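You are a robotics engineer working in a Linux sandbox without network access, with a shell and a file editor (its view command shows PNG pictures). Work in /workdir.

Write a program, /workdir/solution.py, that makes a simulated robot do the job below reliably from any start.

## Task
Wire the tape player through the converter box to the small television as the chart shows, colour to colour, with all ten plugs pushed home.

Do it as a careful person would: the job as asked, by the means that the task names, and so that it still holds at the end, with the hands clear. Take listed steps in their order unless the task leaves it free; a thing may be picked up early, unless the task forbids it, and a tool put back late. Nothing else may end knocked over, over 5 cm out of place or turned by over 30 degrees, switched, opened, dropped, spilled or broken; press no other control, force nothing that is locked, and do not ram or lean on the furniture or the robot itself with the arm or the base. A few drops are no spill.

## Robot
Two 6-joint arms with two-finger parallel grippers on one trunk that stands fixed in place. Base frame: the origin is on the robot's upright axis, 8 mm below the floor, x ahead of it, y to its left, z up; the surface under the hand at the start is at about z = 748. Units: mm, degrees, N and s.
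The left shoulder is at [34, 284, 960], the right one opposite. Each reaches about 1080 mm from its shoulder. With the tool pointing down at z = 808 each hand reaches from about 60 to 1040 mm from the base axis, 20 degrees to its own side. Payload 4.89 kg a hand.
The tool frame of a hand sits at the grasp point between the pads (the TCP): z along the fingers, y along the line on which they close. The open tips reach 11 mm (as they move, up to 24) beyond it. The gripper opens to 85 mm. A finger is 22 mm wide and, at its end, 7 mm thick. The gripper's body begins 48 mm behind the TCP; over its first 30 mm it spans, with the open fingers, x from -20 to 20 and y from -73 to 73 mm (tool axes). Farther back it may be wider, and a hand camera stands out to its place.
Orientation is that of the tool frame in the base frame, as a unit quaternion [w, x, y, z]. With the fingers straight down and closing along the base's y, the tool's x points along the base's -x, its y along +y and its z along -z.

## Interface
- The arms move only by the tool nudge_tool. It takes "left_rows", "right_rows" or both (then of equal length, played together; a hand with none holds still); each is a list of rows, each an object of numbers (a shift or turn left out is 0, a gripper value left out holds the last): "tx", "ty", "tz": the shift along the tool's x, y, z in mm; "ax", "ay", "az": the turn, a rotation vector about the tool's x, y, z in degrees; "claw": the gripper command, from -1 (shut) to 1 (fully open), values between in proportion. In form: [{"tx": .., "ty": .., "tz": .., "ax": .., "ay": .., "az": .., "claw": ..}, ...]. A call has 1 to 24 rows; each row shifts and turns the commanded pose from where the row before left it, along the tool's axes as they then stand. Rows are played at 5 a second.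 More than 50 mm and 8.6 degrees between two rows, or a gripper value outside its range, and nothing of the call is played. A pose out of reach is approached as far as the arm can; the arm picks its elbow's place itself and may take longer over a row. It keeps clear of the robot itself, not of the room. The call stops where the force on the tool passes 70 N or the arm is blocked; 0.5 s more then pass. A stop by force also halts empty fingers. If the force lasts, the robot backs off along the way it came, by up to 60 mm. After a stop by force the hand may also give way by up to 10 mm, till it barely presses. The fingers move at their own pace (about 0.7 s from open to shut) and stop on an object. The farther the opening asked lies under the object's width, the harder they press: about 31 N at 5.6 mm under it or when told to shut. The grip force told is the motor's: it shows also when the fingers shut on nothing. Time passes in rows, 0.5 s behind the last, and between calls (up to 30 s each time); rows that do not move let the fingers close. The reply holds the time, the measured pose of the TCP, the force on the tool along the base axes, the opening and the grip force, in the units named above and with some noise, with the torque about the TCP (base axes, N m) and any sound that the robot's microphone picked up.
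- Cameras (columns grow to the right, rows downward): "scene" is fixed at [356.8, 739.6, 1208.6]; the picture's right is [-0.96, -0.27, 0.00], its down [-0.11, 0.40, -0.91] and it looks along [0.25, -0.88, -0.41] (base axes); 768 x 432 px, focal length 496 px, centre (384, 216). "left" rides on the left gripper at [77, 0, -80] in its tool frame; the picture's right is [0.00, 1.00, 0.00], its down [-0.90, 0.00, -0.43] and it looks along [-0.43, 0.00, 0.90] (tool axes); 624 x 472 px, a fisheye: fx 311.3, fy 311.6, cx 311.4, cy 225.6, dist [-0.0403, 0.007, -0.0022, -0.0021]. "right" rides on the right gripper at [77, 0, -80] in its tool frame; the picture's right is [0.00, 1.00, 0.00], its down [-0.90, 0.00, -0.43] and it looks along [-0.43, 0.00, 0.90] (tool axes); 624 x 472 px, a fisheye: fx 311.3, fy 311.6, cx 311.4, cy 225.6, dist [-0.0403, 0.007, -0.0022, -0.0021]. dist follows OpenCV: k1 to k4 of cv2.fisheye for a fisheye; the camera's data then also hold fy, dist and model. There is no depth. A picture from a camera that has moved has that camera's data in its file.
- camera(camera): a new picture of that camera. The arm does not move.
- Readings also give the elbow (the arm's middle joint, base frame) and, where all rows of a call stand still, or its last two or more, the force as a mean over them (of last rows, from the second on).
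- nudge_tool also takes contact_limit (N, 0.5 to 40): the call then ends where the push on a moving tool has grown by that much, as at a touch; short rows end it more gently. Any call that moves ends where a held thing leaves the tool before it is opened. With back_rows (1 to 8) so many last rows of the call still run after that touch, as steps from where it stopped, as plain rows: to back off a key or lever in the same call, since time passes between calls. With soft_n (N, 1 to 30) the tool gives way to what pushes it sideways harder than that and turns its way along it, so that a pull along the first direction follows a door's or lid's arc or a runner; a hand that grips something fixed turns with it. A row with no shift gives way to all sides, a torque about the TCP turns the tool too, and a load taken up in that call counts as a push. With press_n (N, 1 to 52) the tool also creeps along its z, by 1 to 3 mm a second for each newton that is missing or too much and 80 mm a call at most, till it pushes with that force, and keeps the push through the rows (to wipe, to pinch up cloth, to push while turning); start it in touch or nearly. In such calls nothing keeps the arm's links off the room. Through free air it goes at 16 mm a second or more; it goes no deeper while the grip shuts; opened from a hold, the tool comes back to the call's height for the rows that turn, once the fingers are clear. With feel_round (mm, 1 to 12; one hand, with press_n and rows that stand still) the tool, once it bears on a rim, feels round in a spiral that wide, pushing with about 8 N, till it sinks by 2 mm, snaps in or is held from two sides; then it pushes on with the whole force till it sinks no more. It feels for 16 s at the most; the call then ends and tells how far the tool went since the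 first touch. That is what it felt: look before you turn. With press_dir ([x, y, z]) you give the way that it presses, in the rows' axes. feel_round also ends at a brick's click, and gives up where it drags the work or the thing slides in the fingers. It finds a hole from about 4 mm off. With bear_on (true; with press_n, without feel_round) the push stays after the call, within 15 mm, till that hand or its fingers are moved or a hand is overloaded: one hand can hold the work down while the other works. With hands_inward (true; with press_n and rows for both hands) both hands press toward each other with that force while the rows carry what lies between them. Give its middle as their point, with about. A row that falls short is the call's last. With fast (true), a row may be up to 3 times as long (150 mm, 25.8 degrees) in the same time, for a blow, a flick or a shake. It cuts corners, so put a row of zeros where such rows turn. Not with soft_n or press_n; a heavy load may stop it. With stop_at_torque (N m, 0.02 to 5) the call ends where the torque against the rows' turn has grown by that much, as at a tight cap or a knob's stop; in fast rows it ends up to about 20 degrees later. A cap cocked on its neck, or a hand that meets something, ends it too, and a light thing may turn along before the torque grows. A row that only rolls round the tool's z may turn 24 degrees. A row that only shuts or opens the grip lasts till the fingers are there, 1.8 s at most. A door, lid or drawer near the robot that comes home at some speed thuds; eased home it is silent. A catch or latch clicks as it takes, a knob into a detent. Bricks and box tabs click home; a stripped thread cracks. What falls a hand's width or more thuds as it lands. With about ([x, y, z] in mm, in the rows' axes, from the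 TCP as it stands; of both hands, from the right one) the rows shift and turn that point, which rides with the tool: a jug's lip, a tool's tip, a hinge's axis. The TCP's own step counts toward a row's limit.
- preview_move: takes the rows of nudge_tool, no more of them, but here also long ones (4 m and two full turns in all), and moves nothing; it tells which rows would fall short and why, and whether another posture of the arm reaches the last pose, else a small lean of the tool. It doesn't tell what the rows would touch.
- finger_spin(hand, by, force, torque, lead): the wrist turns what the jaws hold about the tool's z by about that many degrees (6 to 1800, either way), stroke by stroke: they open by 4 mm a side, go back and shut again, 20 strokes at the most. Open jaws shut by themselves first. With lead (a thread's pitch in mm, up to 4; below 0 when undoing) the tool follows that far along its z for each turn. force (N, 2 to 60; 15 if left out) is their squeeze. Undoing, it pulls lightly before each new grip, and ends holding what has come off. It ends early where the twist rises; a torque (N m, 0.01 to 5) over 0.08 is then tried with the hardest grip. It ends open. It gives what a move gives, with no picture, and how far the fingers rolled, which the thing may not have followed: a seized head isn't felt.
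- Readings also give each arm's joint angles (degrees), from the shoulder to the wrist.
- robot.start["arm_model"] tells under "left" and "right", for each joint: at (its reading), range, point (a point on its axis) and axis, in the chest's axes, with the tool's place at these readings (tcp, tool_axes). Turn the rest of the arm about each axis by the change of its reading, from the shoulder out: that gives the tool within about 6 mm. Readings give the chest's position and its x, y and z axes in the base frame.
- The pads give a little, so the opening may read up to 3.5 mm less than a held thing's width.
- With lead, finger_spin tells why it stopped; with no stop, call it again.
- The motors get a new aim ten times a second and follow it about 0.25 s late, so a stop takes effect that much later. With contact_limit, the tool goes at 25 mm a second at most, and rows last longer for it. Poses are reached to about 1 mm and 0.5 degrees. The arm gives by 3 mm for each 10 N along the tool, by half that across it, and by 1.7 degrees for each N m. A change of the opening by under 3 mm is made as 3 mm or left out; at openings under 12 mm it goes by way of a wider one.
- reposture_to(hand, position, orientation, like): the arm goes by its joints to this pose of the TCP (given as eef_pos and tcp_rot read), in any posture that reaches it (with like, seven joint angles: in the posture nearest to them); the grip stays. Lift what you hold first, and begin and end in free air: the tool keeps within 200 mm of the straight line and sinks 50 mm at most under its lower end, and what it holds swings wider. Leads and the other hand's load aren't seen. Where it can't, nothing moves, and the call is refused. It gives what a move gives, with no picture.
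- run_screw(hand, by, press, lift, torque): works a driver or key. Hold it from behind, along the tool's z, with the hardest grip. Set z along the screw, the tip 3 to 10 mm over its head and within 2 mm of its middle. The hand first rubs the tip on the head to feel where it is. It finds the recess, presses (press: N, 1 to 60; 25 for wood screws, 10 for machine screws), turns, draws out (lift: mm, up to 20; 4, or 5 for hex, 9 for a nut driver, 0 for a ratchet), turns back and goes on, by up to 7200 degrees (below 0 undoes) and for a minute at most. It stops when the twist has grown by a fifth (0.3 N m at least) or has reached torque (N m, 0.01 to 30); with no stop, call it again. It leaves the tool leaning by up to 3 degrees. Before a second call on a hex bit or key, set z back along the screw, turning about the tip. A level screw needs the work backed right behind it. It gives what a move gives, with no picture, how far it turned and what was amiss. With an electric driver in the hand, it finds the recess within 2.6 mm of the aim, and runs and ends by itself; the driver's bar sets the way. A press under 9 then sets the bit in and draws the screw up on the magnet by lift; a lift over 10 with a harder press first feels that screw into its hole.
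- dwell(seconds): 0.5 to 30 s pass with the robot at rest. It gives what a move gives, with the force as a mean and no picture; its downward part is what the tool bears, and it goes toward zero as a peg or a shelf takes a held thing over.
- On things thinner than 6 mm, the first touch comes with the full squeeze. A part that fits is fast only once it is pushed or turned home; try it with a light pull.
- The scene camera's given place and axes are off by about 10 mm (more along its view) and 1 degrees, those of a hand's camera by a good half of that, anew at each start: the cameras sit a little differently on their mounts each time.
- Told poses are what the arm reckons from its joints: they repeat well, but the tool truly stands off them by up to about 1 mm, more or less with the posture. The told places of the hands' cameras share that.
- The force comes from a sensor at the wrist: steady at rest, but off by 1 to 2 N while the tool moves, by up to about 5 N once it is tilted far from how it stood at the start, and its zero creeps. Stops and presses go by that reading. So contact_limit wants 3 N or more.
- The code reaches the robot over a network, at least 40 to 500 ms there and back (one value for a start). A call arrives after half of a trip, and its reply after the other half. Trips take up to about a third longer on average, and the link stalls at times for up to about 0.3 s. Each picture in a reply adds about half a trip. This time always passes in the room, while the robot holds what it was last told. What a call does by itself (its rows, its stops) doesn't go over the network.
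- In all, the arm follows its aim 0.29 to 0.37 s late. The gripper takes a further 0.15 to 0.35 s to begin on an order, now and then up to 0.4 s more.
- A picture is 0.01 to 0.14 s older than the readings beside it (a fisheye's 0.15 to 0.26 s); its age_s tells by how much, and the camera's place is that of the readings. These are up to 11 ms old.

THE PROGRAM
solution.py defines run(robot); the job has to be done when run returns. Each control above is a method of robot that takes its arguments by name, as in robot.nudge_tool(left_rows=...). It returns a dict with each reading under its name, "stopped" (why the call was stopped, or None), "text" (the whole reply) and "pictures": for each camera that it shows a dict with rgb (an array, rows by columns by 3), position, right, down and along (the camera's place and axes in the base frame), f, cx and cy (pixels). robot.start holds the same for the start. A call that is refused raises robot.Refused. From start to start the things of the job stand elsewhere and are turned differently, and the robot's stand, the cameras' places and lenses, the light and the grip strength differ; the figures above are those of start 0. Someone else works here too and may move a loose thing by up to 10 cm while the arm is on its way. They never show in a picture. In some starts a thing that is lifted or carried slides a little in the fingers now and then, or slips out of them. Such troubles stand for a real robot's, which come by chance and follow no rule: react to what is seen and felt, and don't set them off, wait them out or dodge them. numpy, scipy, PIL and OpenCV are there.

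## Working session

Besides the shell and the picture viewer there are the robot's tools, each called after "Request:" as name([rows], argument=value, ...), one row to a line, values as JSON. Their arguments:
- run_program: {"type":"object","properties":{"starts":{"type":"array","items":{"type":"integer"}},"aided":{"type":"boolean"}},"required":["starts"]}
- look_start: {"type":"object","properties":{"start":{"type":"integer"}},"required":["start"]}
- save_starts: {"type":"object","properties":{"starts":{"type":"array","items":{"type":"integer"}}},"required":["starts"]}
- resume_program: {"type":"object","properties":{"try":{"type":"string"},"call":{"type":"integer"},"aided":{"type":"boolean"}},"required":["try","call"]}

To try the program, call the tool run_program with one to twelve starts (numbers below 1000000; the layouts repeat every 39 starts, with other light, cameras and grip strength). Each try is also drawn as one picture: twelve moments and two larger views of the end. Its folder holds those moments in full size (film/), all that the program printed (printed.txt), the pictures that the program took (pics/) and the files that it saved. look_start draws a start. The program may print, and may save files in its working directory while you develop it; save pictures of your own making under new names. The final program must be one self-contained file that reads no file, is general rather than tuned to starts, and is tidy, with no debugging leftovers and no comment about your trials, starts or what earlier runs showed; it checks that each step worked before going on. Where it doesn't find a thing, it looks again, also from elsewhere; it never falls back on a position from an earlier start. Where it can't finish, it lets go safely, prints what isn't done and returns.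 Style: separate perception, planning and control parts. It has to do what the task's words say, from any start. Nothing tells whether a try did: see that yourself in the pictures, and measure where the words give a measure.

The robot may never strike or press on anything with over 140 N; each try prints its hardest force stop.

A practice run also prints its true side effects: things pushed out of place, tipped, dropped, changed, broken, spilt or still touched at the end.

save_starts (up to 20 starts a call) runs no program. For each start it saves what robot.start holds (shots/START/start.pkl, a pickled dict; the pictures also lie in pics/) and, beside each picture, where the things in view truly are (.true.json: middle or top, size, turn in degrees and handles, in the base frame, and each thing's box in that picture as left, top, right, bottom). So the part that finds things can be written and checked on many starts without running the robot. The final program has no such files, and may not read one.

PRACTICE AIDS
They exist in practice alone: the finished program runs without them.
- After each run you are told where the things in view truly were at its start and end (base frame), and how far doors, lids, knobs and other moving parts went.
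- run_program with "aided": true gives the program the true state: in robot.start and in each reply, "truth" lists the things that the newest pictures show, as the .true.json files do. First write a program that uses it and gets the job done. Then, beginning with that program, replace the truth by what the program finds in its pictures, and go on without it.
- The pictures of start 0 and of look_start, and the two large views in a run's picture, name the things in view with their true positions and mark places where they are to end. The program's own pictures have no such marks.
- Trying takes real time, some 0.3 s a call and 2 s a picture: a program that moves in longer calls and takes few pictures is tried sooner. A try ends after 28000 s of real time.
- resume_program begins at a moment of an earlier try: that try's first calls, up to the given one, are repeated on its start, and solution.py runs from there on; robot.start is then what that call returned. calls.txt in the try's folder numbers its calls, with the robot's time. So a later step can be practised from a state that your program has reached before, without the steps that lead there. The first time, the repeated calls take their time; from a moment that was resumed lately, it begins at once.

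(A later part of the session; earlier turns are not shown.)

View /workdir/dev/m.png

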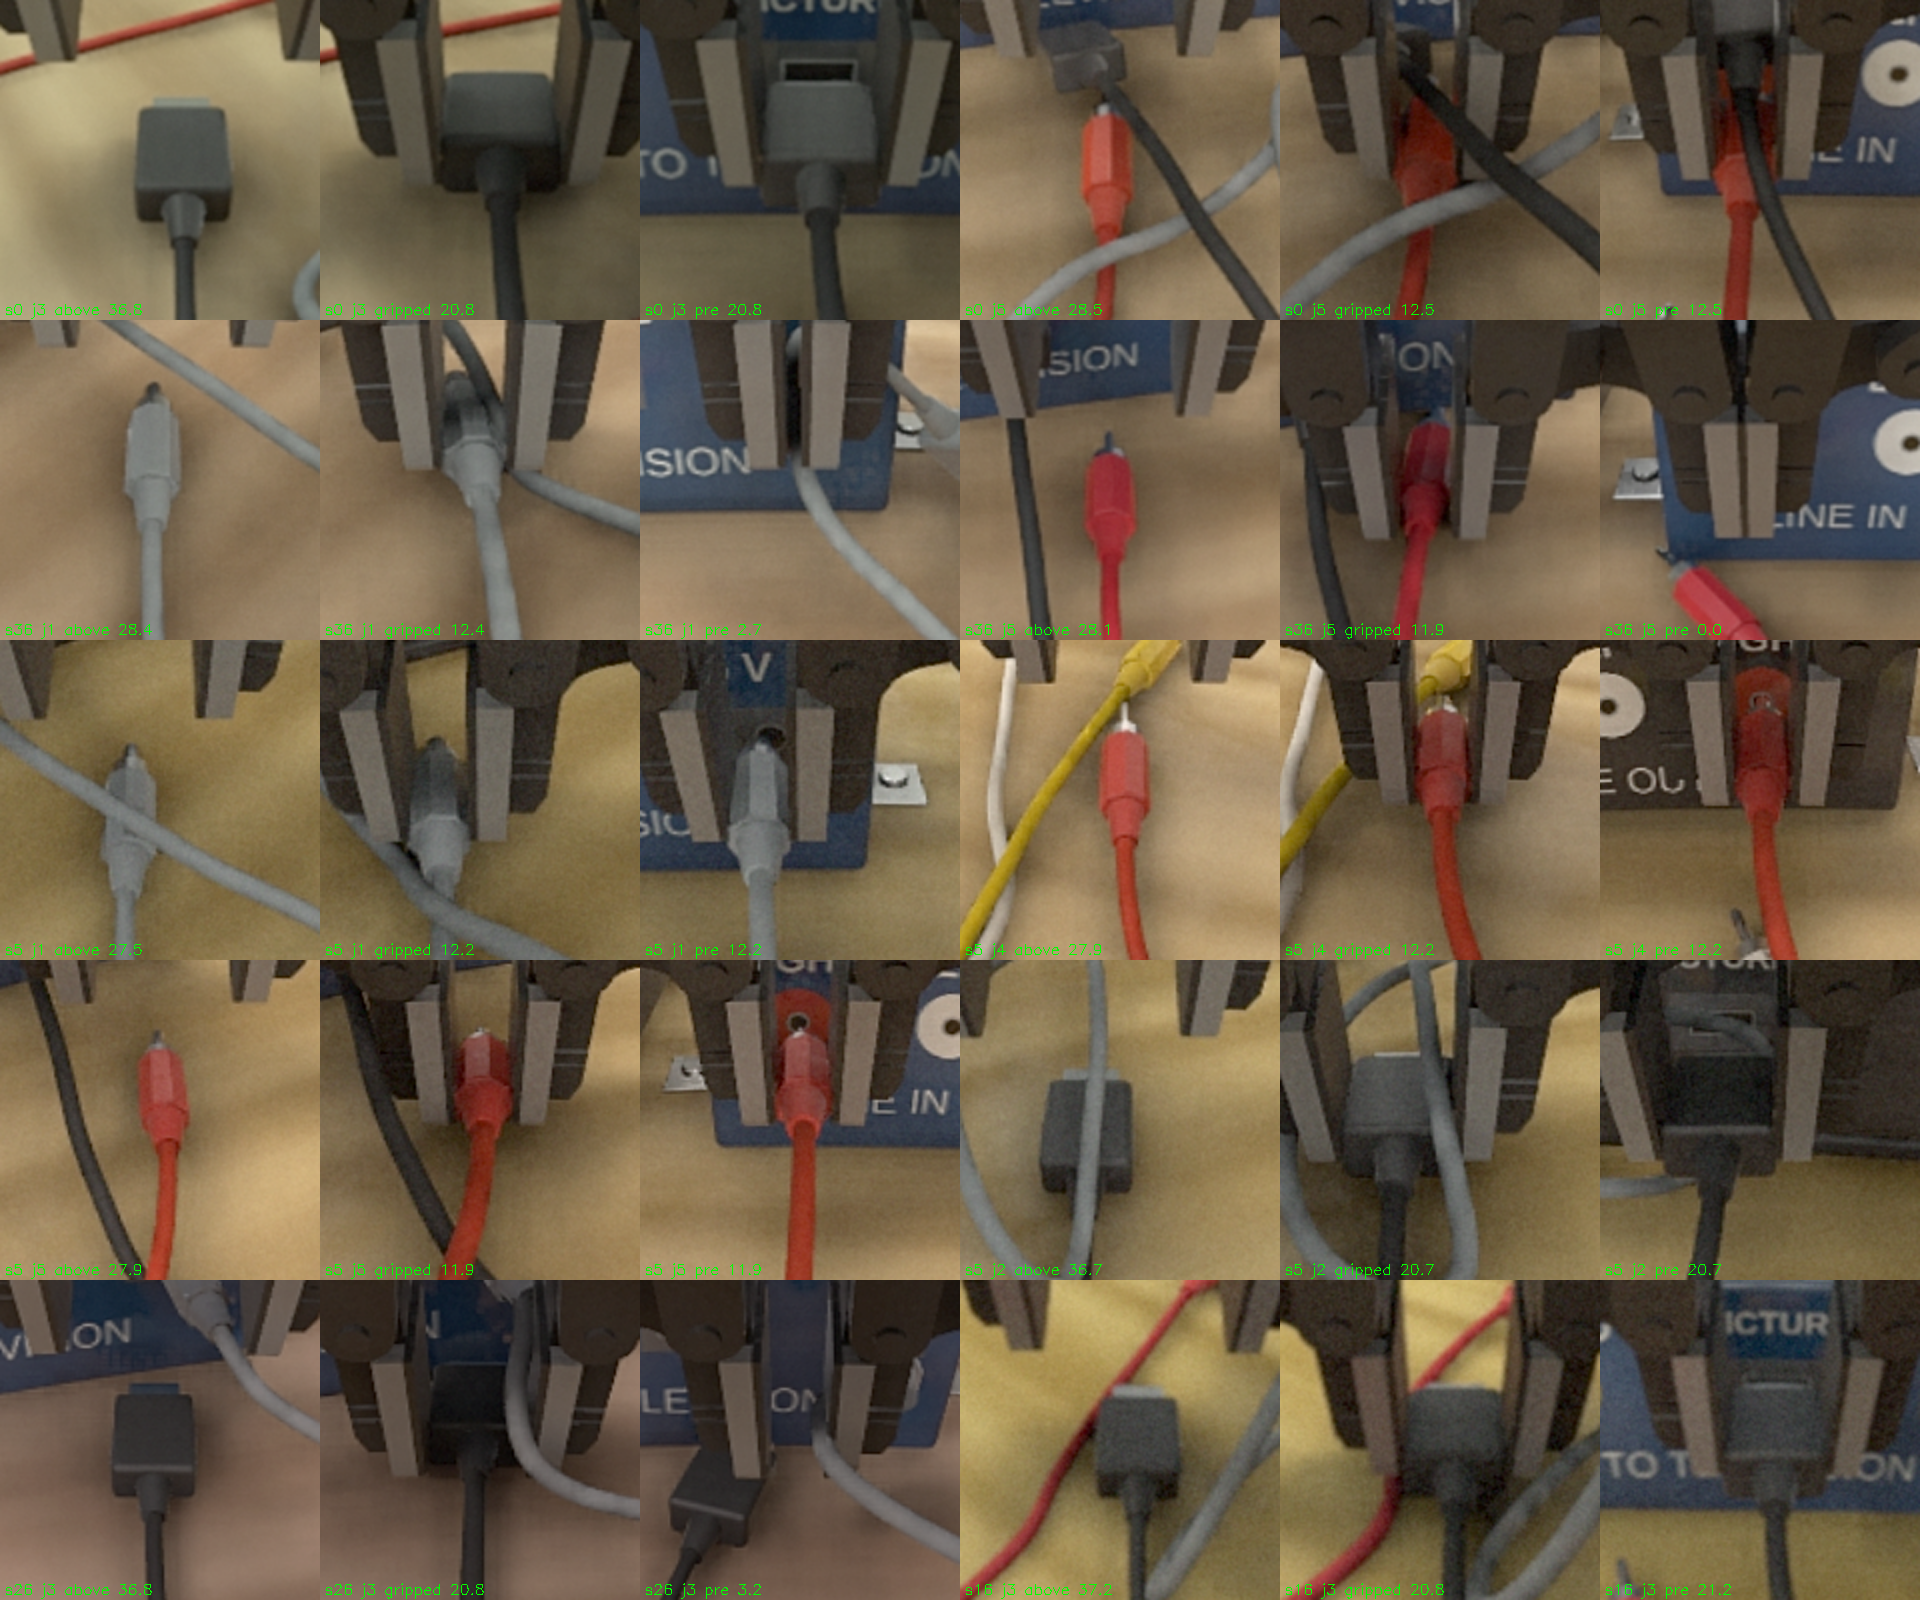

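```bash
cd /workdir && ls -la . src dev runs && cat src/a_geometry.py && cat dev/trio.py
```

```text
.:
total 48
drwxr-xr-x  8 agent agent  4096 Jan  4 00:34 .
drwxr-xr-x 22 root  root   4096 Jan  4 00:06 ..
drwxr-xr-x  2 agent agent  4096 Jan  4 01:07 dev
drwxr-xr-x  2 agent agent  4096 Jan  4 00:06 pics
drwxr-xr-x 22 agent agent  4096 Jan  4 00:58 runs
drwxr-xr-x 41 agent agent  4096 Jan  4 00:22 shots
-rw-r--r--  1 agent agent 13231 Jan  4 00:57 solution.py
drwxr-xr-x  2 agent agent  4096 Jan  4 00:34 src
drwxr-xr-x  3 agent agent  4096 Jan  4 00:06 start0

dev:
total 6464
drwxr-xr-x 2 agent agent    4096 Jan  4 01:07 .
drwxr-xr-x 8 agent agent    4096 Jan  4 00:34 ..
-rw-r--r-- 1 agent agent    3885 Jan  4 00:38 cal4.pkl
-rw-r--r-- 1 agent agent    2918 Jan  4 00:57 known.py
-rw-r--r-- 1 agent agent    3325 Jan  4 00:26 lib0.py
-rw-r--r-- 1 agent agent     603 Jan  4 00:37 load.py
-rw-r--r-- 1 agent agent 3793376 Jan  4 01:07 m.png
-rw-r--r-- 1 agent agent    2213 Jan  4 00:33 m1.py
-rw-r--r-- 1 agent agent 2748704 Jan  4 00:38 m2.png
-rw-r--r-- 1 agent agent     618 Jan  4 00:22 mont.py
-rw-r--r-- 1 agent agent    3139 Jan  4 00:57 phys.py
-rw-r--r-- 1 agent agent    3530 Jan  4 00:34 rig1.py
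-rw-r--r-- 1 agent agent     763 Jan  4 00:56 show.py
-rw-r--r-- 1 agent agent     914 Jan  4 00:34 t1.py
-rw-r--r-- 1 agent agent    2017 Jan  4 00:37 t2.py
-rw-r--r-- 1 agent agent    1703 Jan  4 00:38 t3.py
-rw-r--r-- 1 agent agent     625 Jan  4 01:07 t4.py
-rw-r--r-- 1 agent agent     775 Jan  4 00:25 tr.py
-rw-r--r-- 1 agent agent    1720 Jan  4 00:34 trio.py

runs:
total 88
drwxr-xr-x 22 agent agent 4096 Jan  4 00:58 .
drwxr-xr-x  8 agent agent 4096 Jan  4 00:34 ..
drwxr-xr-x  4 agent agent 4096 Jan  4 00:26 003_start0
drwxr-xr-x  4 agent agent 4096 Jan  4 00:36 004_start0
drwxr-xr-x  4 agent agent 4096 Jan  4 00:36 004_start16
drwxr-xr-x  4 agent agent 4096 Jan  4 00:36 004_start19
drwxr-xr-x  4 agent agent 4096 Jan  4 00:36 004_start25
drwxr-xr-x  4 agent agent 4096 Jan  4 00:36 004_start26
drwxr-xr-x  4 agent agent 4096 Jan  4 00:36 004_start3
drwxr-xr-x  4 agent agent 4096 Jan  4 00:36 004_start31
drwxr-xr-x  4 agent agent 4096 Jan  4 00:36 004_start32
drwxr-xr-x  4 agent agent 4096 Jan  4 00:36 004_start36
drwxr-xr-x  4 agent agent 4096 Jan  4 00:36 004_start37
drwxr-xr-x  4 agent agent 4096 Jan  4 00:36 004_start5
drwxr-xr-x  4 agent agent 4096 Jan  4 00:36 004_start6
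drwxr-xr-x  4 agent agent 4096 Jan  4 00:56 005_start0
drwxr-xr-x  4 agent agent 4096 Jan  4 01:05 006_start0
drwxr-xr-x  4 agent agent 4096 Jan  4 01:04 006_start16
drwxr-xr-x  4 agent agent 4096 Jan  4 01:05 006_start26
drwxr-xr-x  4 agent agent 4096 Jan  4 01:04 006_start36
drwxr-xr-x  4 agent agent 4096 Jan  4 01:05 006_start5
drwxr-xr-x  4 agent agent 4096 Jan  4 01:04 006_start6

src:
total 12
drwxr-xr-x 2 agent agent 4096 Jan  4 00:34 .
drwxr-xr-x 8 agent agent 4096 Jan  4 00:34 ..
-rw-r--r-- 1 agent agent 3644 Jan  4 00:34 a_geometry.py
"""Wires the tape player through the converter box to the television."""
import itertools
from dataclasses import dataclass, field, replace

import cv2
import numpy as np
from scipy import ndimage
from scipy.optimize import least_squares
from scipy.spatial.transform import Rotation

# ============================================================ geometry

HANDS = ("left", "right")
UP = np.array([0.0, 0.0, 1.0])


def unit(v):
    return v / np.linalg.norm(v, axis=-1, keepdims=True)


def turn(rotvec):
    """Rotation matrix of a rotation vector in degrees."""
    return Rotation.from_rotvec(rotvec, degrees=True).as_matrix()


def rotvec(matrix):
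    return Rotation.from_matrix(matrix).as_rotvec(degrees=True)


def heading(yaw, pitch=0.0, roll=0.0):
    """Axes whose x points along yaw, raised by pitch, and rolled about itself."""
    return Rotation.from_euler("ZYX", [yaw, -pitch, roll], degrees=True).as_matrix()


def yaw_of(v):
    return float(np.degrees(np.arctan2(v[1], v[0])))


def wrap(angle):
    return (angle + 180.0) % 360.0 - 180.0


def tool_axes(yaw, tilt, roll=0.0):
    """Fingers down and leaning forward by tilt along yaw, with the camera behind them."""
    return heading(yaw, 0.0, roll) @ heading(0.0, tilt) @ np.diag([-1.0, 1.0, -1.0])


@dataclass(frozen=True, eq=False)
class Pose:
    p: np.ndarray
    R: np.ndarray

    def __matmul__(self, other):
        return Pose(self.at(other.p), self.R @ other.R)

    def inv(self):
        return Pose(-self.p @ self.R, self.R.T)

    def at(self, local):
        return np.asarray(local, float) @ self.R.T + self.p

    def local(self, points):
        return (np.asarray(points, float) - self.p) @ self.R

    def shifted(self, by):
        return Pose(self.p + by, self.R)

    def nudged(self, step):
        """Moved by a shift and a rotation vector in its own axes."""
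        return self @ Pose(np.asarray(step[:3], float), turn(step[3:]))

    @property
    def yaw(self):
        return yaw_of(self.R[:, 0])


@dataclass(frozen=True, eq=False)
class View:
    """A picture of a hand's fisheye camera."""
    hand: str
    rgb: np.ndarray
    told: Pose      # the camera's pose as the robot reports it
    pose: Pose      # the same, corrected for the way it sits on its mount
    tool: Pose
    opening: float
    focal: np.ndarray
    centre: np.ndarray
    dist: np.ndarray

    def stretch(self, angle):
        a = angle * angle
        return 1 + a * (self.dist[0] + a * (self.dist[1] + a * (self.dist[2] + a * self.dist[3])))

    def project(self, points):
        q = self.pose.local(points)
        radius = np.hypot(q[..., 0], q[..., 1]) + 1e-9
        angle = np.minimum(np.arctan2(radius, q[..., 2]), 1.4)
        return q[..., :2] * (angle * self.stretch(angle) / radius)[..., None] * self.focal + self.centre

    def rays(self, pixels):
        m = (np.asarray(pixels, float) - self.centre) / self.focal
        bent = np.linalg.norm(m, axis=-1, keepdims=True) + 1e-9
        angle = bent
        for _ in range(6):
            angle = bent / self.stretch(angle)
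        return np.concatenate([m * np.sin(angle) / bent, np.cos(angle)], -1) @ self.pose.R.T

    def on_level(self, pixels, z):
        rays = self.rays(pixels)
        return self.pose.p + rays * (z - self.pose.p[2]) / np.minimum(rays[..., 2:], -1e-3)

    def sample(self, points, image=None):
        """The picture's values at a grid (rows, columns, 3) of points in space."""
        return lookup(self.rgb if image is None else image, self.project(points))


def lookup(image, pixels):
    return cv2.remap(image, pixels.astype(np.float32), None, cv2.INTER_LINEAR)

def disc_blobs(view):
    red = cv2.GaussianBlur(view.rgb[..., 0].astype(np.float32), (0, 0), 0.8)
    found = {"red": [], "white": [], "yellow": []}
    for level in (55, 70, 90, 115, 150):
        contours, _ = cv2.findContours((red > level).astype(np.uint8), cv2.RETR_LIST, cv2.CHAIN_APPROX_NONE)
        for contour in contours:
            area = cv2.contourArea(contour)
            if not 25 < area < 2500:
                continue
            middle, (a, b), _ = cv2.fitEllipse(contour)
            if not 0.9 < area / (np.pi * a * b / 4 + 1e-6) < 1.1 or b > 3 * a:
                continue
            ring = middle + 0.7 * (contour - middle)
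            r, g, bl = np.median(lookup(view.rgb, ring)[:, 0], axis=0) + 1.0
            if r < level:
                continue
            colour = "red" if g < 0.55 * r else "yellow" if bl < 0.55 * g else "white"
            if all(np.hypot(*(other - middle)) > 3 for other in found[colour]):
                found[colour].append(np.array(middle))
    return found

def find_trios(view):
    blobs = disc_blobs(view)
    out = {}
    for trio in itertools.product(blobs["red"], blobs["white"], blobs["yellow"]):
        rays = view.rays(trio)
        if rays[:, 2].max() > -0.1: continue
        level = rays / -rays[:, 2:]
        red, white, yellow = view.pose.p + level * 80 / np.linalg.norm(level[0] - level[2])
        err = np.linalg.norm((red + yellow) / 2 - white)
        name, left = ("converter", red - yellow) if red[1] > yellow[1] else ("player", yellow - red)
        yaw = yaw_of(left) - 90
        if err < 5 and abs(yaw) < 35 and abs(white[2]-785)<50:
            if name not in out or err<out[name][0]: out[name] = (err, white, yaw)
    return out
```

```bash
cd /workdir && cat dev/t2.py dev/rig1.py dev/phys.py dev/load.py dev/show.py dev/tr.py dev/mont.py
```

```text
exec(open('src/a_geometry.py').read());exec(open('dev/trio.py').read());exec(open('dev/load.py').read())
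def ring_centre(view, face, y):
    """subpixel centre of a disc"""
    c=np.array([y,0.])
    ang=np.linspace(0,2*np.pi,48,endpoint=False); d=np.stack([np.cos(ang),np.sin(ang)],1)
    rad=np.arange(6,12.5,0.1)
    for it in range(3):
        g=c+d[:,None]*rad[None,:,None]
        prof=view.sample(face.at(np.dstack([0*g[...,0],g])),view.rgb[...,0].astype(np.float32))
        fall=-ndimage.gaussian_filter1d(prof,5,axis=1,order=1,mode='nearest')
        r=rad[fall.argmax(1)]
        A=np.c_[d,np.ones(len(d))]
        s=np.linalg.lstsq(A,r,rcond=None)[0]; c=c+s[:2]
    return view.project(face.at([0,*c])),s[2],np.std(r-A@s)
res={}
for run in sorted(glob.glob('runs/004_*')):
    D=load(run)
    z0=[t['foot_top_z'][0] for d in D for t in d['truth'] if 'telev' in t['name']][0]
    for h in HANDS:
        obs=[];init={};rads=[]
        for d in D:
            if d['hand']!=h or d['tag'] not in('cal','survey'): continue
            v=d['view']
            for n,(e,w,yaw) in find_trios(v).items():
                F=Pose(w,heading(yaw)); init.setdefault(n,np.r_[w,yaw])
                for y in (-40,0,40):
                    px,r,sd=ring_centre(v,F,y)
                    if sd<0.35 and np.linalg.norm(w-v.pose.p)<330: obs.append((v,n,y,px));rads.append(r)
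        def f(x):
            P={'converter':x[6:10],'player':x[10:14]}
            return np.concatenate([replace(v,pose=v.told.nudged(x[:6])).project(Pose(P[n][:3],heading(P[n][3])).at([0,y,0]))-px for v,n,y,px in obs]+[x[:6]*np.array([1/5]*3+[1/.6]*3)*0.2])
        s=least_squares(f,np.r_[np.zeros(6),init['converter'],init['player']],loss='soft_l1',f_scale=0.4)
        cov=np.sqrt(np.diag(np.linalg.inv(s.jac.T@s.jac)))*s.fun.std()
        print(run[9:],h[0],len(obs),'rms %.2f r %.2f'%(s.fun.std(),np.mean(rads)),s.x[:6],s.x[6:10]-[0,0,z0,0],s.x[10:]-[0,0,z0,0])
        res[run,h]=s.x
print(cov)
pickle.dump(res,open('dev/cal4.pkl','wb'))
import pickle, time
np.set_printoptions(precision=2,suppress=True,linewidth=200)
class Rig:
    def __init__(self, robot):
        self.robot = robot
        self.reply = robot.start
        self.aim = {h: self.pose(h) for h in HANDS}
        self.mount = {h: np.zeros(6) for h in HANDS}
        self.n=0
    def pose(self, hand):
        w, x, y, z = self.reply[hand + "_tcp_rot"]
        return Pose(np.array(self.reply[hand + "_eef_pos"], float), Rotation.from_quat([x, y, z, w]).as_matrix())
    def force(self,hand): return np.array(self.reply[hand+'_wrist_force'])
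    def rows(self, start, way, step=45.0, swing=8.0):
        rows = []
        for goal in way:
            spin = rotvec(start.R.T @ goal.R)
            count = int(np.ceil(max(np.linalg.norm(goal.p - start.p) / step, np.linalg.norm(spin) / swing, 1e-6)))
            for i in range(count):
                shift = (goal.p - start.p) / count @ start.R @ turn(spin * i / count)
                rows.append(dict(zip(("tx", "ty", "tz", "ax", "ay", "az"), map(float, (*shift, *spin / count)))))
            start = goal
        return rows
    def move(self, hand, *way, opening=None, step=45.0, rest=0, say=False, **options):
        rows = self.rows(self.aim[hand], way, step) + [{'tx':0} for _ in range(rest)]
        if opening is not None: rows[0]['claw']=opening/42.5-1
        for i in range(0,len(rows),24):
            self.reply=self.robot.nudge_tool(**{hand+'_rows':rows[i:i+24]},**options)
            if self.reply['stopped']: break
        if way: self.aim[hand]=way[-1]
        p=self.pose(hand)
        if say or self.reply['stopped']: print('  mv',hand,p.p,'err',p.p-self.aim[hand].p,rotvec(p.R@self.aim[hand].R.T),'F',self.force(hand),'w',self.reply[hand+'_grip_width'],self.reply[hand+'_grasp_force'],self.reply['stopped'],self.reply['time_s'],{k:v for k,v in self.reply.items() if k not in self.robot.start and 'joints allow' not in k})
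        if self.reply['stopped'] or 'press_n' in options: self.aim[hand]=p
        return self.reply['stopped']
    def look(self, hand, tag=''):
        rep=self.robot.camera(camera=hand); p=rep['pictures'][hand]
        told=Pose(np.array(p['position'],float),Rotation.from_matrix(np.array([p['right'],p['down'],p['along']]).T).as_matrix())
        v=View(hand,np.ascontiguousarray(p['rgb']),told,told.nudged(self.mount[hand]),self.pose(hand),self.reply[hand+'_grip_width'],np.array([p['f'],p['fy']]),np.array([p['cx'],p['cy']]),np.array(p['dist']))
        with open('views.pkl','ab') as f: pickle.dump(dict(tag=tag,hand=hand,rgb=v.rgb,told=(told.p,told.R),pose=(v.pose.p,v.pose.R),tool=(v.tool.p,v.tool.R),opening=v.opening,truth=rep.get('truth'),t=self.reply['time_s'],joints=self.reply[hand+'_joint angles']),f)
        self.truth=rep.get('truth')
        return v

CAMERA=np.array([77.,0,-80])
SHOULDER={'left':np.array([60.,420,960]),'right':np.array([60.,-420,960])}
def stretch(hand,tool):
    wrist=tool.at([0,0,-242])-SHOULDER[hand]
    side=-134.0 if hand=='left' else 127.0
    bearing=np.arctan2(wrist[1],wrist[0])-np.arcsin(side/np.hypot(*wrist[:2]))
    normal=np.array([-np.sin(bearing),np.cos(bearing),0])
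    return np.linalg.norm(wrist-side*normal-100*unit(np.cross(tool.R[:,2],normal)))
def viewpoint(target,dist,yaw,tilt,roll=0,off=20):
    R=tool_axes(yaw,tilt,roll); a=np.radians(off)
    return Pose(target-R@(CAMERA+dist*np.array([-np.sin(a),0,np.cos(a)])),R)
PARK={'left':Pose(np.array([430.,480,1060]),tool_axes(0,0)),'right':Pose(np.array([430.,-440,1060]),tool_axes(0,0))}
import builtins
def print(*a,**k):
    with open('log.txt','a') as f: builtins.print(*a,**k,file=f)
def run(robot):
    g=Rig(robot); t0=time.time()
    K=KNOWN[min(KNOWN,key=lambda k:np.linalg.norm(np.array(k)-robot.start['left_eef_pos']))]
    for h in HANDS: g.mount[h]=np.array(K[h][:6])
    x=K['left'];CL=Pose(np.array(x[6:9]),heading(x[9]));P=Pose(np.array(x[10:13]),heading(x[13]))
    x=K['right'];C=Pose(np.array(x[6:9]),heading(x[9]))
    tv=[t for t in robot.start['truth'] if 'telev' in t['name']][0]
    T=Pose(np.array([*tv['centre'][:2],x[8]]),heading(tv['yaw']+90)).nudged([-70,0,0,0,0,0])
    so=lambda F,y:F.nudged([0,y,0,0,0,0])
    jobs=[('grey','right',so(T,100),min),('grey','right',so(C,-145),None),('black','right',so(T,50),min),('black','right',so(C,-95),None),('red','left',so(P,-40),max),('red','left',so(CL,40),None)]
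    last='left'
    for col,h,S,pick in jobs:
        Z=S.p[2]-42
        print('=====',col,h,S.p,'real',round(time.time()-t0),'sim',g.reply['time_s'])
        if h!=last: g.move(last,PARK[last]); last=h
        g.move(h,Pose(np.array([S.p[0]-130,S.p[1],Z+200]),tool_axes(0,0)),opening=85,rest=2)
        g.look(h,'over')
        pl=[t for t in g.truth if t['name'].startswith(col) and 'plug' in t['name'] and t['centre'][2]<Z+35]
        if not pl: print('none'); continue
        t=(pick or max)(pl,key=lambda t:t['centre'][1]); print(t['centre'],t['yaw']+90,t['tilt'])
        L=t['size'][2]; mid={52:-3,48:-1,47:0}[L]; nose=L/2-mid
        B=Pose(np.array(t['centre']),heading(t['yaw']+90)).nudged([mid,0,0,0,0,0]); B.p[2]=Z+6
        if abs(B.yaw)>100: print('turned'); continue
        R=tool_axes(B.yaw,20); tip=B.at([-1,0,-6+1+3.8])
        G=Pose(tip-24*R[:,2],R)
        g.move(h,G.shifted([0,0,40]),opening=t['size'][0]+16,rest=2); g.look(h,'above')
        g.move(h,G,step=15,rest=1); hold=B.inv()@g.pose(h)
        g.move(h,rest=2,opening=0); g.look(h,'gripped')
        at=lambda d,z=0:S.nudged([-nose+d,0,z,0,0,0])@hold
        g.move(h,G.shifted([0,0,50]),at(-25,20),at(-3),step=25,rest=2)
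        e=at(-3).p-g.pose(h).p
        g.move(h,at(-2).shifted(e),rest=3); f0=g.force(h); g.look(h,'pre')
        snapped=0
        for d in np.arange(0,30,1.5):
            g.move(h,at(d).shifted(e))
            f=(g.force(h)-f0)@S.R
            print('   cmd',d,'nose',S.local((g.pose(h)@hold.inv()).at([nose,0,0])).round(1),'F',f.round(1),g.reply.get('heard',''))
            if 'heard' in g.reply or snapped: snapped+=1
            if snapped>1 or f[0]<-38: break
        g.move(h,at(d-3).shifted(e)); print('   back',S.local((g.pose(h)@hold.inv()).at([nose,0,0])).round(1),((g.force(h)-f0)@S.R).round(1))
        g.look(h,'in')
        g.move(h,rest=2,opening=t['size'][0]+12)
        g.move(h,g.aim[h].shifted([-10,0,60]),rest=2); g.look(h,'after')
        for t in g.truth:
            if t['name'].startswith(col) and 'size' in t: print('   ->',(S.local(t['centre'])+[L/2,0,0]).round(1),t['yaw']+90,t['tilt'])
            if 'telev' in t['name'] and h=='right': print('   tv',np.array(t['centre'])-tv['centre'],t['yaw']-tv['yaw'])
        g.move(h,g.aim[h].shifted([-30,0,80]))
import pickle,glob,sys
sys.path.insert(0,'/workdir/dev')
from mont import mont
np.set_printoptions(precision=2,suppress=True,linewidth=200)
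def load(path):
    out=[]
    with open(path+'/views.pkl','rb') as f:
        while True:
            try: d=pickle.load(f)
            except EOFError: break
            if 'png' in d: d['rgb']=cv2.imdecode(d['png'],1)
            d['view']=View(d['hand'],d['rgb'],Pose(*d['told']),Pose(*d['pose']),Pose(*d['tool']),d['opening'],np.array([311.3,311.6]),np.array([311.4,225.6]),np.array([-0.0403,0.007,-0.0022,-0.0021]))
            out.append(d)
    return out
exec(open('/workdir/src/a_geometry.py').read());exec(open('/workdir/dev/load.py').read())
run,sel,cols,scale=sys.argv[1],sys.argv[2].split(','),int(sys.argv[3]),float(sys.argv[4])
D=load(run); ims=[]
for i,d in enumerate(D):
    if d['tag'] in sel or str(i) in sel or any('-' in s and int(s.split('-')[0])<=i<=int(s.split('-')[1]) for s in sel):
        im=d['rgb'][::-1,::-1,::-1].copy()
        if len(sys.argv)>5:
            a,b,c,e=map(int,sys.argv[5].split(',')); im=im[b:e,a:c].copy()
        im=cv2.resize(im,None,fx=scale,fy=scale,interpolation=cv2.INTER_AREA if scale<1 else cv2.INTER_CUBIC)
        cv2.putText(im,f"{i} {d['tag']} {d['hand'][0]} {d['t']:.0f}s",(4,im.shape[0]-6),0,0.5,(0,255,0),1); ims.append(im)
mont(ims,'/workdir/dev/m.png',cols,1)
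import json,pickle
def truth(s):
    d={}
    for c in ['scene','left','right']:
        for t in json.load(open(f'/workdir/shots/{s}/pics/000_{c}.true.json'))['things']:
            d[(t['name'],tuple(t['centre']))]=t
    return list(d.values())
if __name__=='__main__':
  names=set()
  for s in range(11,39):
    T=truth(s)
    st=pickle.load(open(f'/workdir/shots/{s}/start.pkl','rb'))
    names|={t['name'] for t in T}
    tv=([t for t in T if 'telev' in t['name']]+[dict(centre=[0,0,0],yaw=0,foot_top_z=[740])])[0]
    print(s,'TV',[int(a) for a in tv['centre']],int(tv['yaw']),' '.join(f"{t['name'][0]}({t['centre'][0]:.0f},{t['centre'][1]:.0f},{t['centre'][2]-tv['foot_top_z'][0]:.0f}|{t['yaw']+90:.0f},{t['tilt']})" for t in T if 'plug' in t['name']))
  print(names)
import sys,cv2,numpy as np
def mont(files,out,cols=3,scale=1.0):
    ims=[cv2.imread(f) if isinstance(f,str) else f for f in files]
    ims=[cv2.resize(i,None,fx=scale,fy=scale,interpolation=cv2.INTER_AREA if scale<1 else cv2.INTER_CUBIC) for i in ims]
    h=max(i.shape[0] for i in ims);w=max(i.shape[1] for i in ims)
    rows=(len(ims)+cols-1)//cols
    M=np.zeros((rows*h,cols*w,3),np.uint8)
    for k,i in enumerate(ims):
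        M[k//cols*h:k//cols*h+i.shape[0],k%cols*w:k%cols*w+i.shape[1]]=i
    cv2.imwrite(out,M)
if __name__=='__main__':
    mont(sys.argv[4:],sys.argv[1],int(sys.argv[2]),float(sys.argv[3]))
```

View /workdir/start0/pics/000_scene.png

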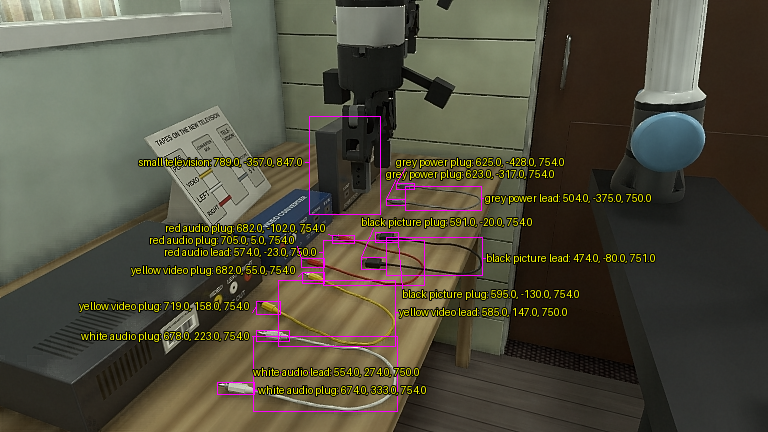

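```bash
cd /workdir && python dev/show.py runs/004_start0 survey,top,tv,tvfar 3 0.8 && ls runs/006_start0
```

```text
calls.txt
film
film.png
log.txt
pics
printed.txt
solution.py
views.pkl
```

View /workdir/dev/m.png

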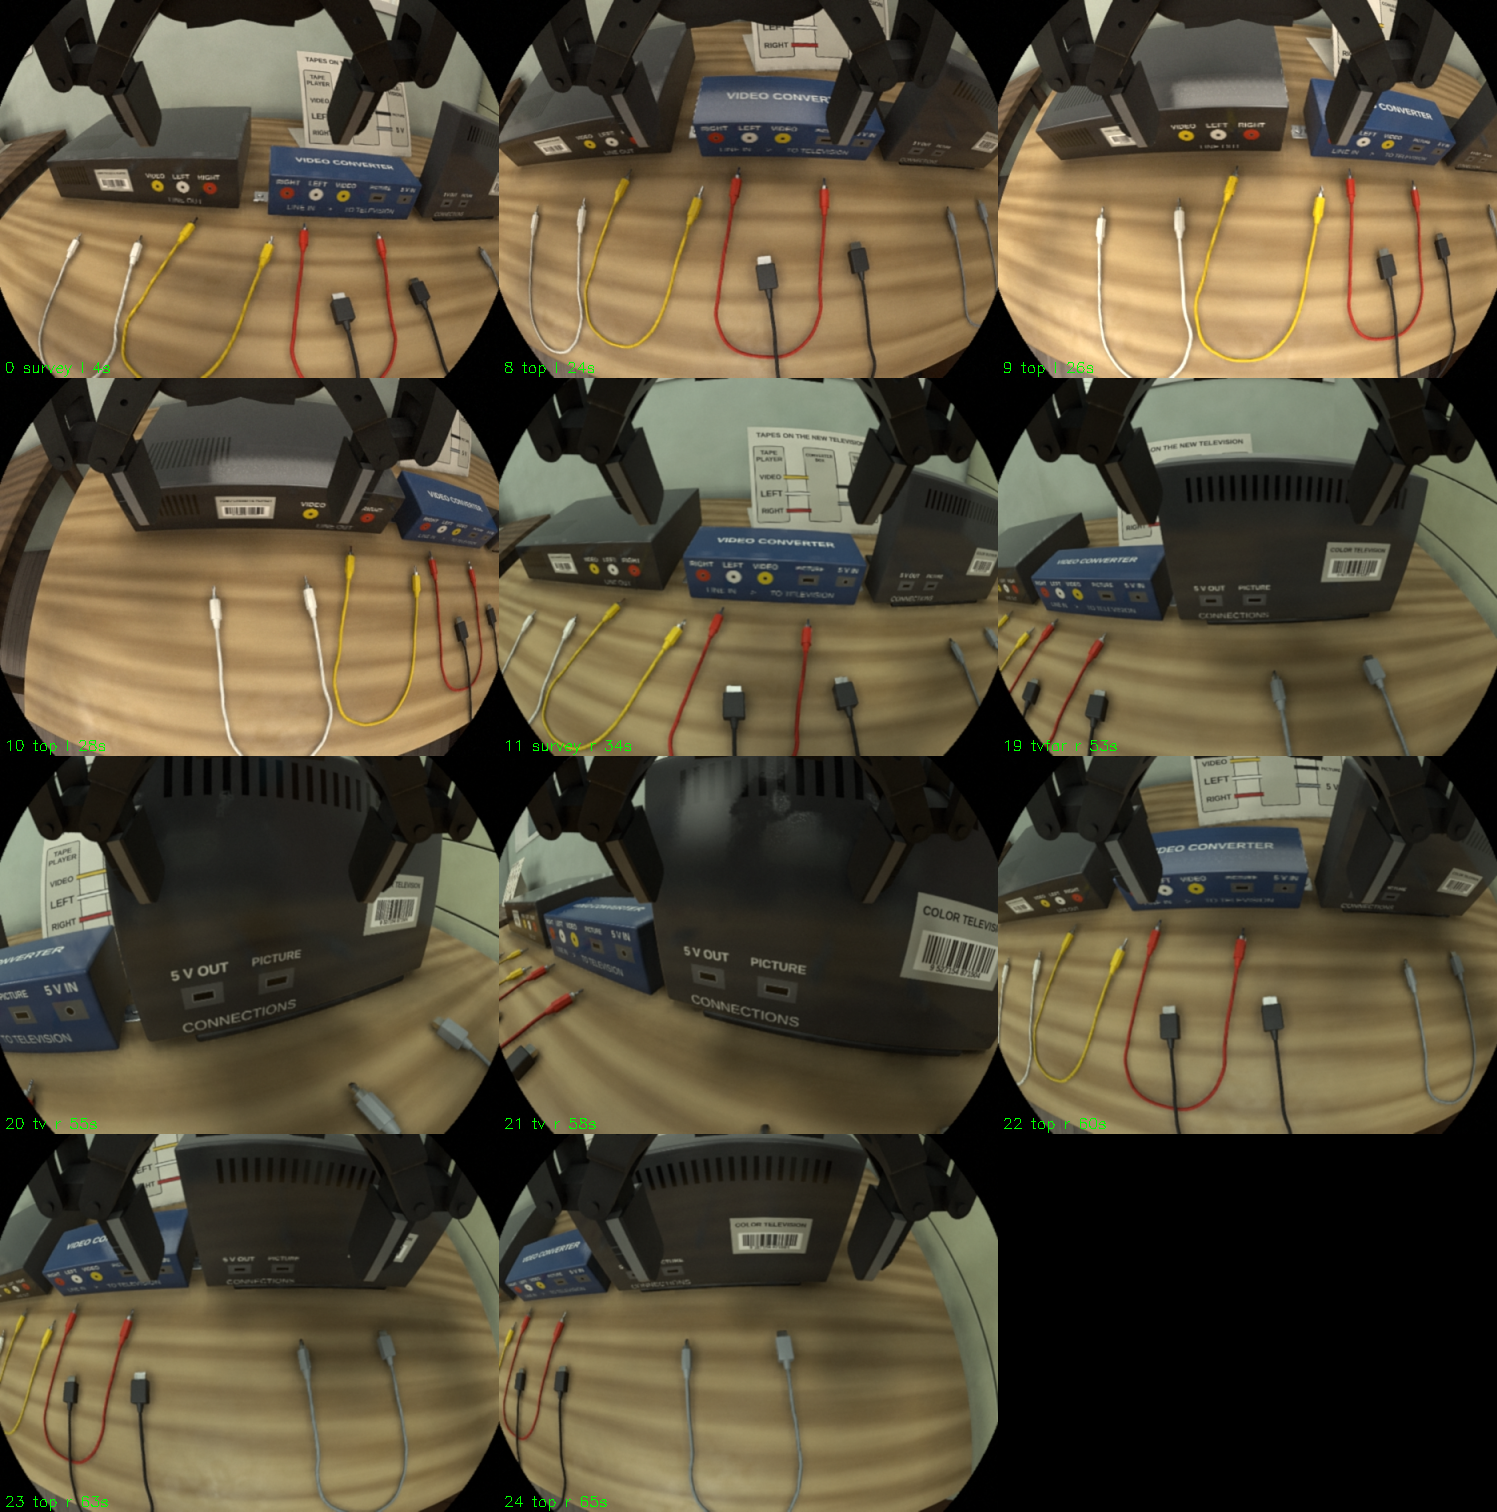

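```bash
cd /workdir && python dev/show.py runs/006_start5 0-35 6 0.5 && cat runs/006_start5/log.txt | grep -v cmd | head -60
```

```text
===== grey right [ 792.19 -221.13  781.48] real 0 sim 0.0
[704.0, -363.0, 746.0] -11.0 90
   back [25.2  1.4  0.1] [-0.4  2.7  0. ]
   -> [-42.6 -25.3 -35.5] -37.0 90
   -> [24.5  2.1  0.5] 5.0 90
   tv [12. -2.  0.] -5.0
===== grey right [ 771.13 -111.15  781.48] real 58 sim 36.9
[728.0, -251.0, 746.0] -37.0 90
   back [ 8.8 -0.8 -0.5] [-5.8 -2.6  0.5]
   -> [ 9.9  0.9 -0.5] 6.0 92
   -> [  31.9 -108.6   -1.5] 2.0 94
   tv [12. -2.  0.] -5.0
===== black right [ 795.68 -271.    781.48] real 108 sim 63.8
[649.0, -107.0, 746.0] -15.0 90
   back [25.7 -0.3 -0.4] [-2.3  0.2 -1. ]
   -> [-71.1 276.3 -35.5] 44.0 90
   -> [  1.7  -1.5 -35.5] -23.0 90
   tv [20. -5.  0.] -7.0
===== black right [765.12 -61.51 781.48] real 269 sim 99.0
[682.0, -2.0, 746.0] 44.0 90
   back [ 9.   0.3 -0.5] [-10.8  -0.6   1.2]
   -> [ 9.4  1.2 -0.5] 7.0 92
   -> [   5.8 -211.9  -35.5] -23.0 90
   tv [20. -5.  0.] -7.0
===== red left [737.81 172.04 782.31] real 320 sim 127.3
[599.0, 88.0, 746.0] 23.0 90
   back [12.4  0.2 -1.6] [-6.7 -0.4 -1.8]
   -> [14.1  0.4 -0.3] 7.0 89
   -> [ -46.9 -259.1  -35.3] -18.0 82
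===== red left [749.79  72.53 782.34] real 386 sim 160.1
[697.0, -94.0, 747.0] -18.0 82
   back [14.   0.3 -1.2] [-12.   3.   1.]
   -> [ 14.3 100.6  -0.3] 7.0 90
   -> [13.1  0.  -0.3] 7.0 89
```

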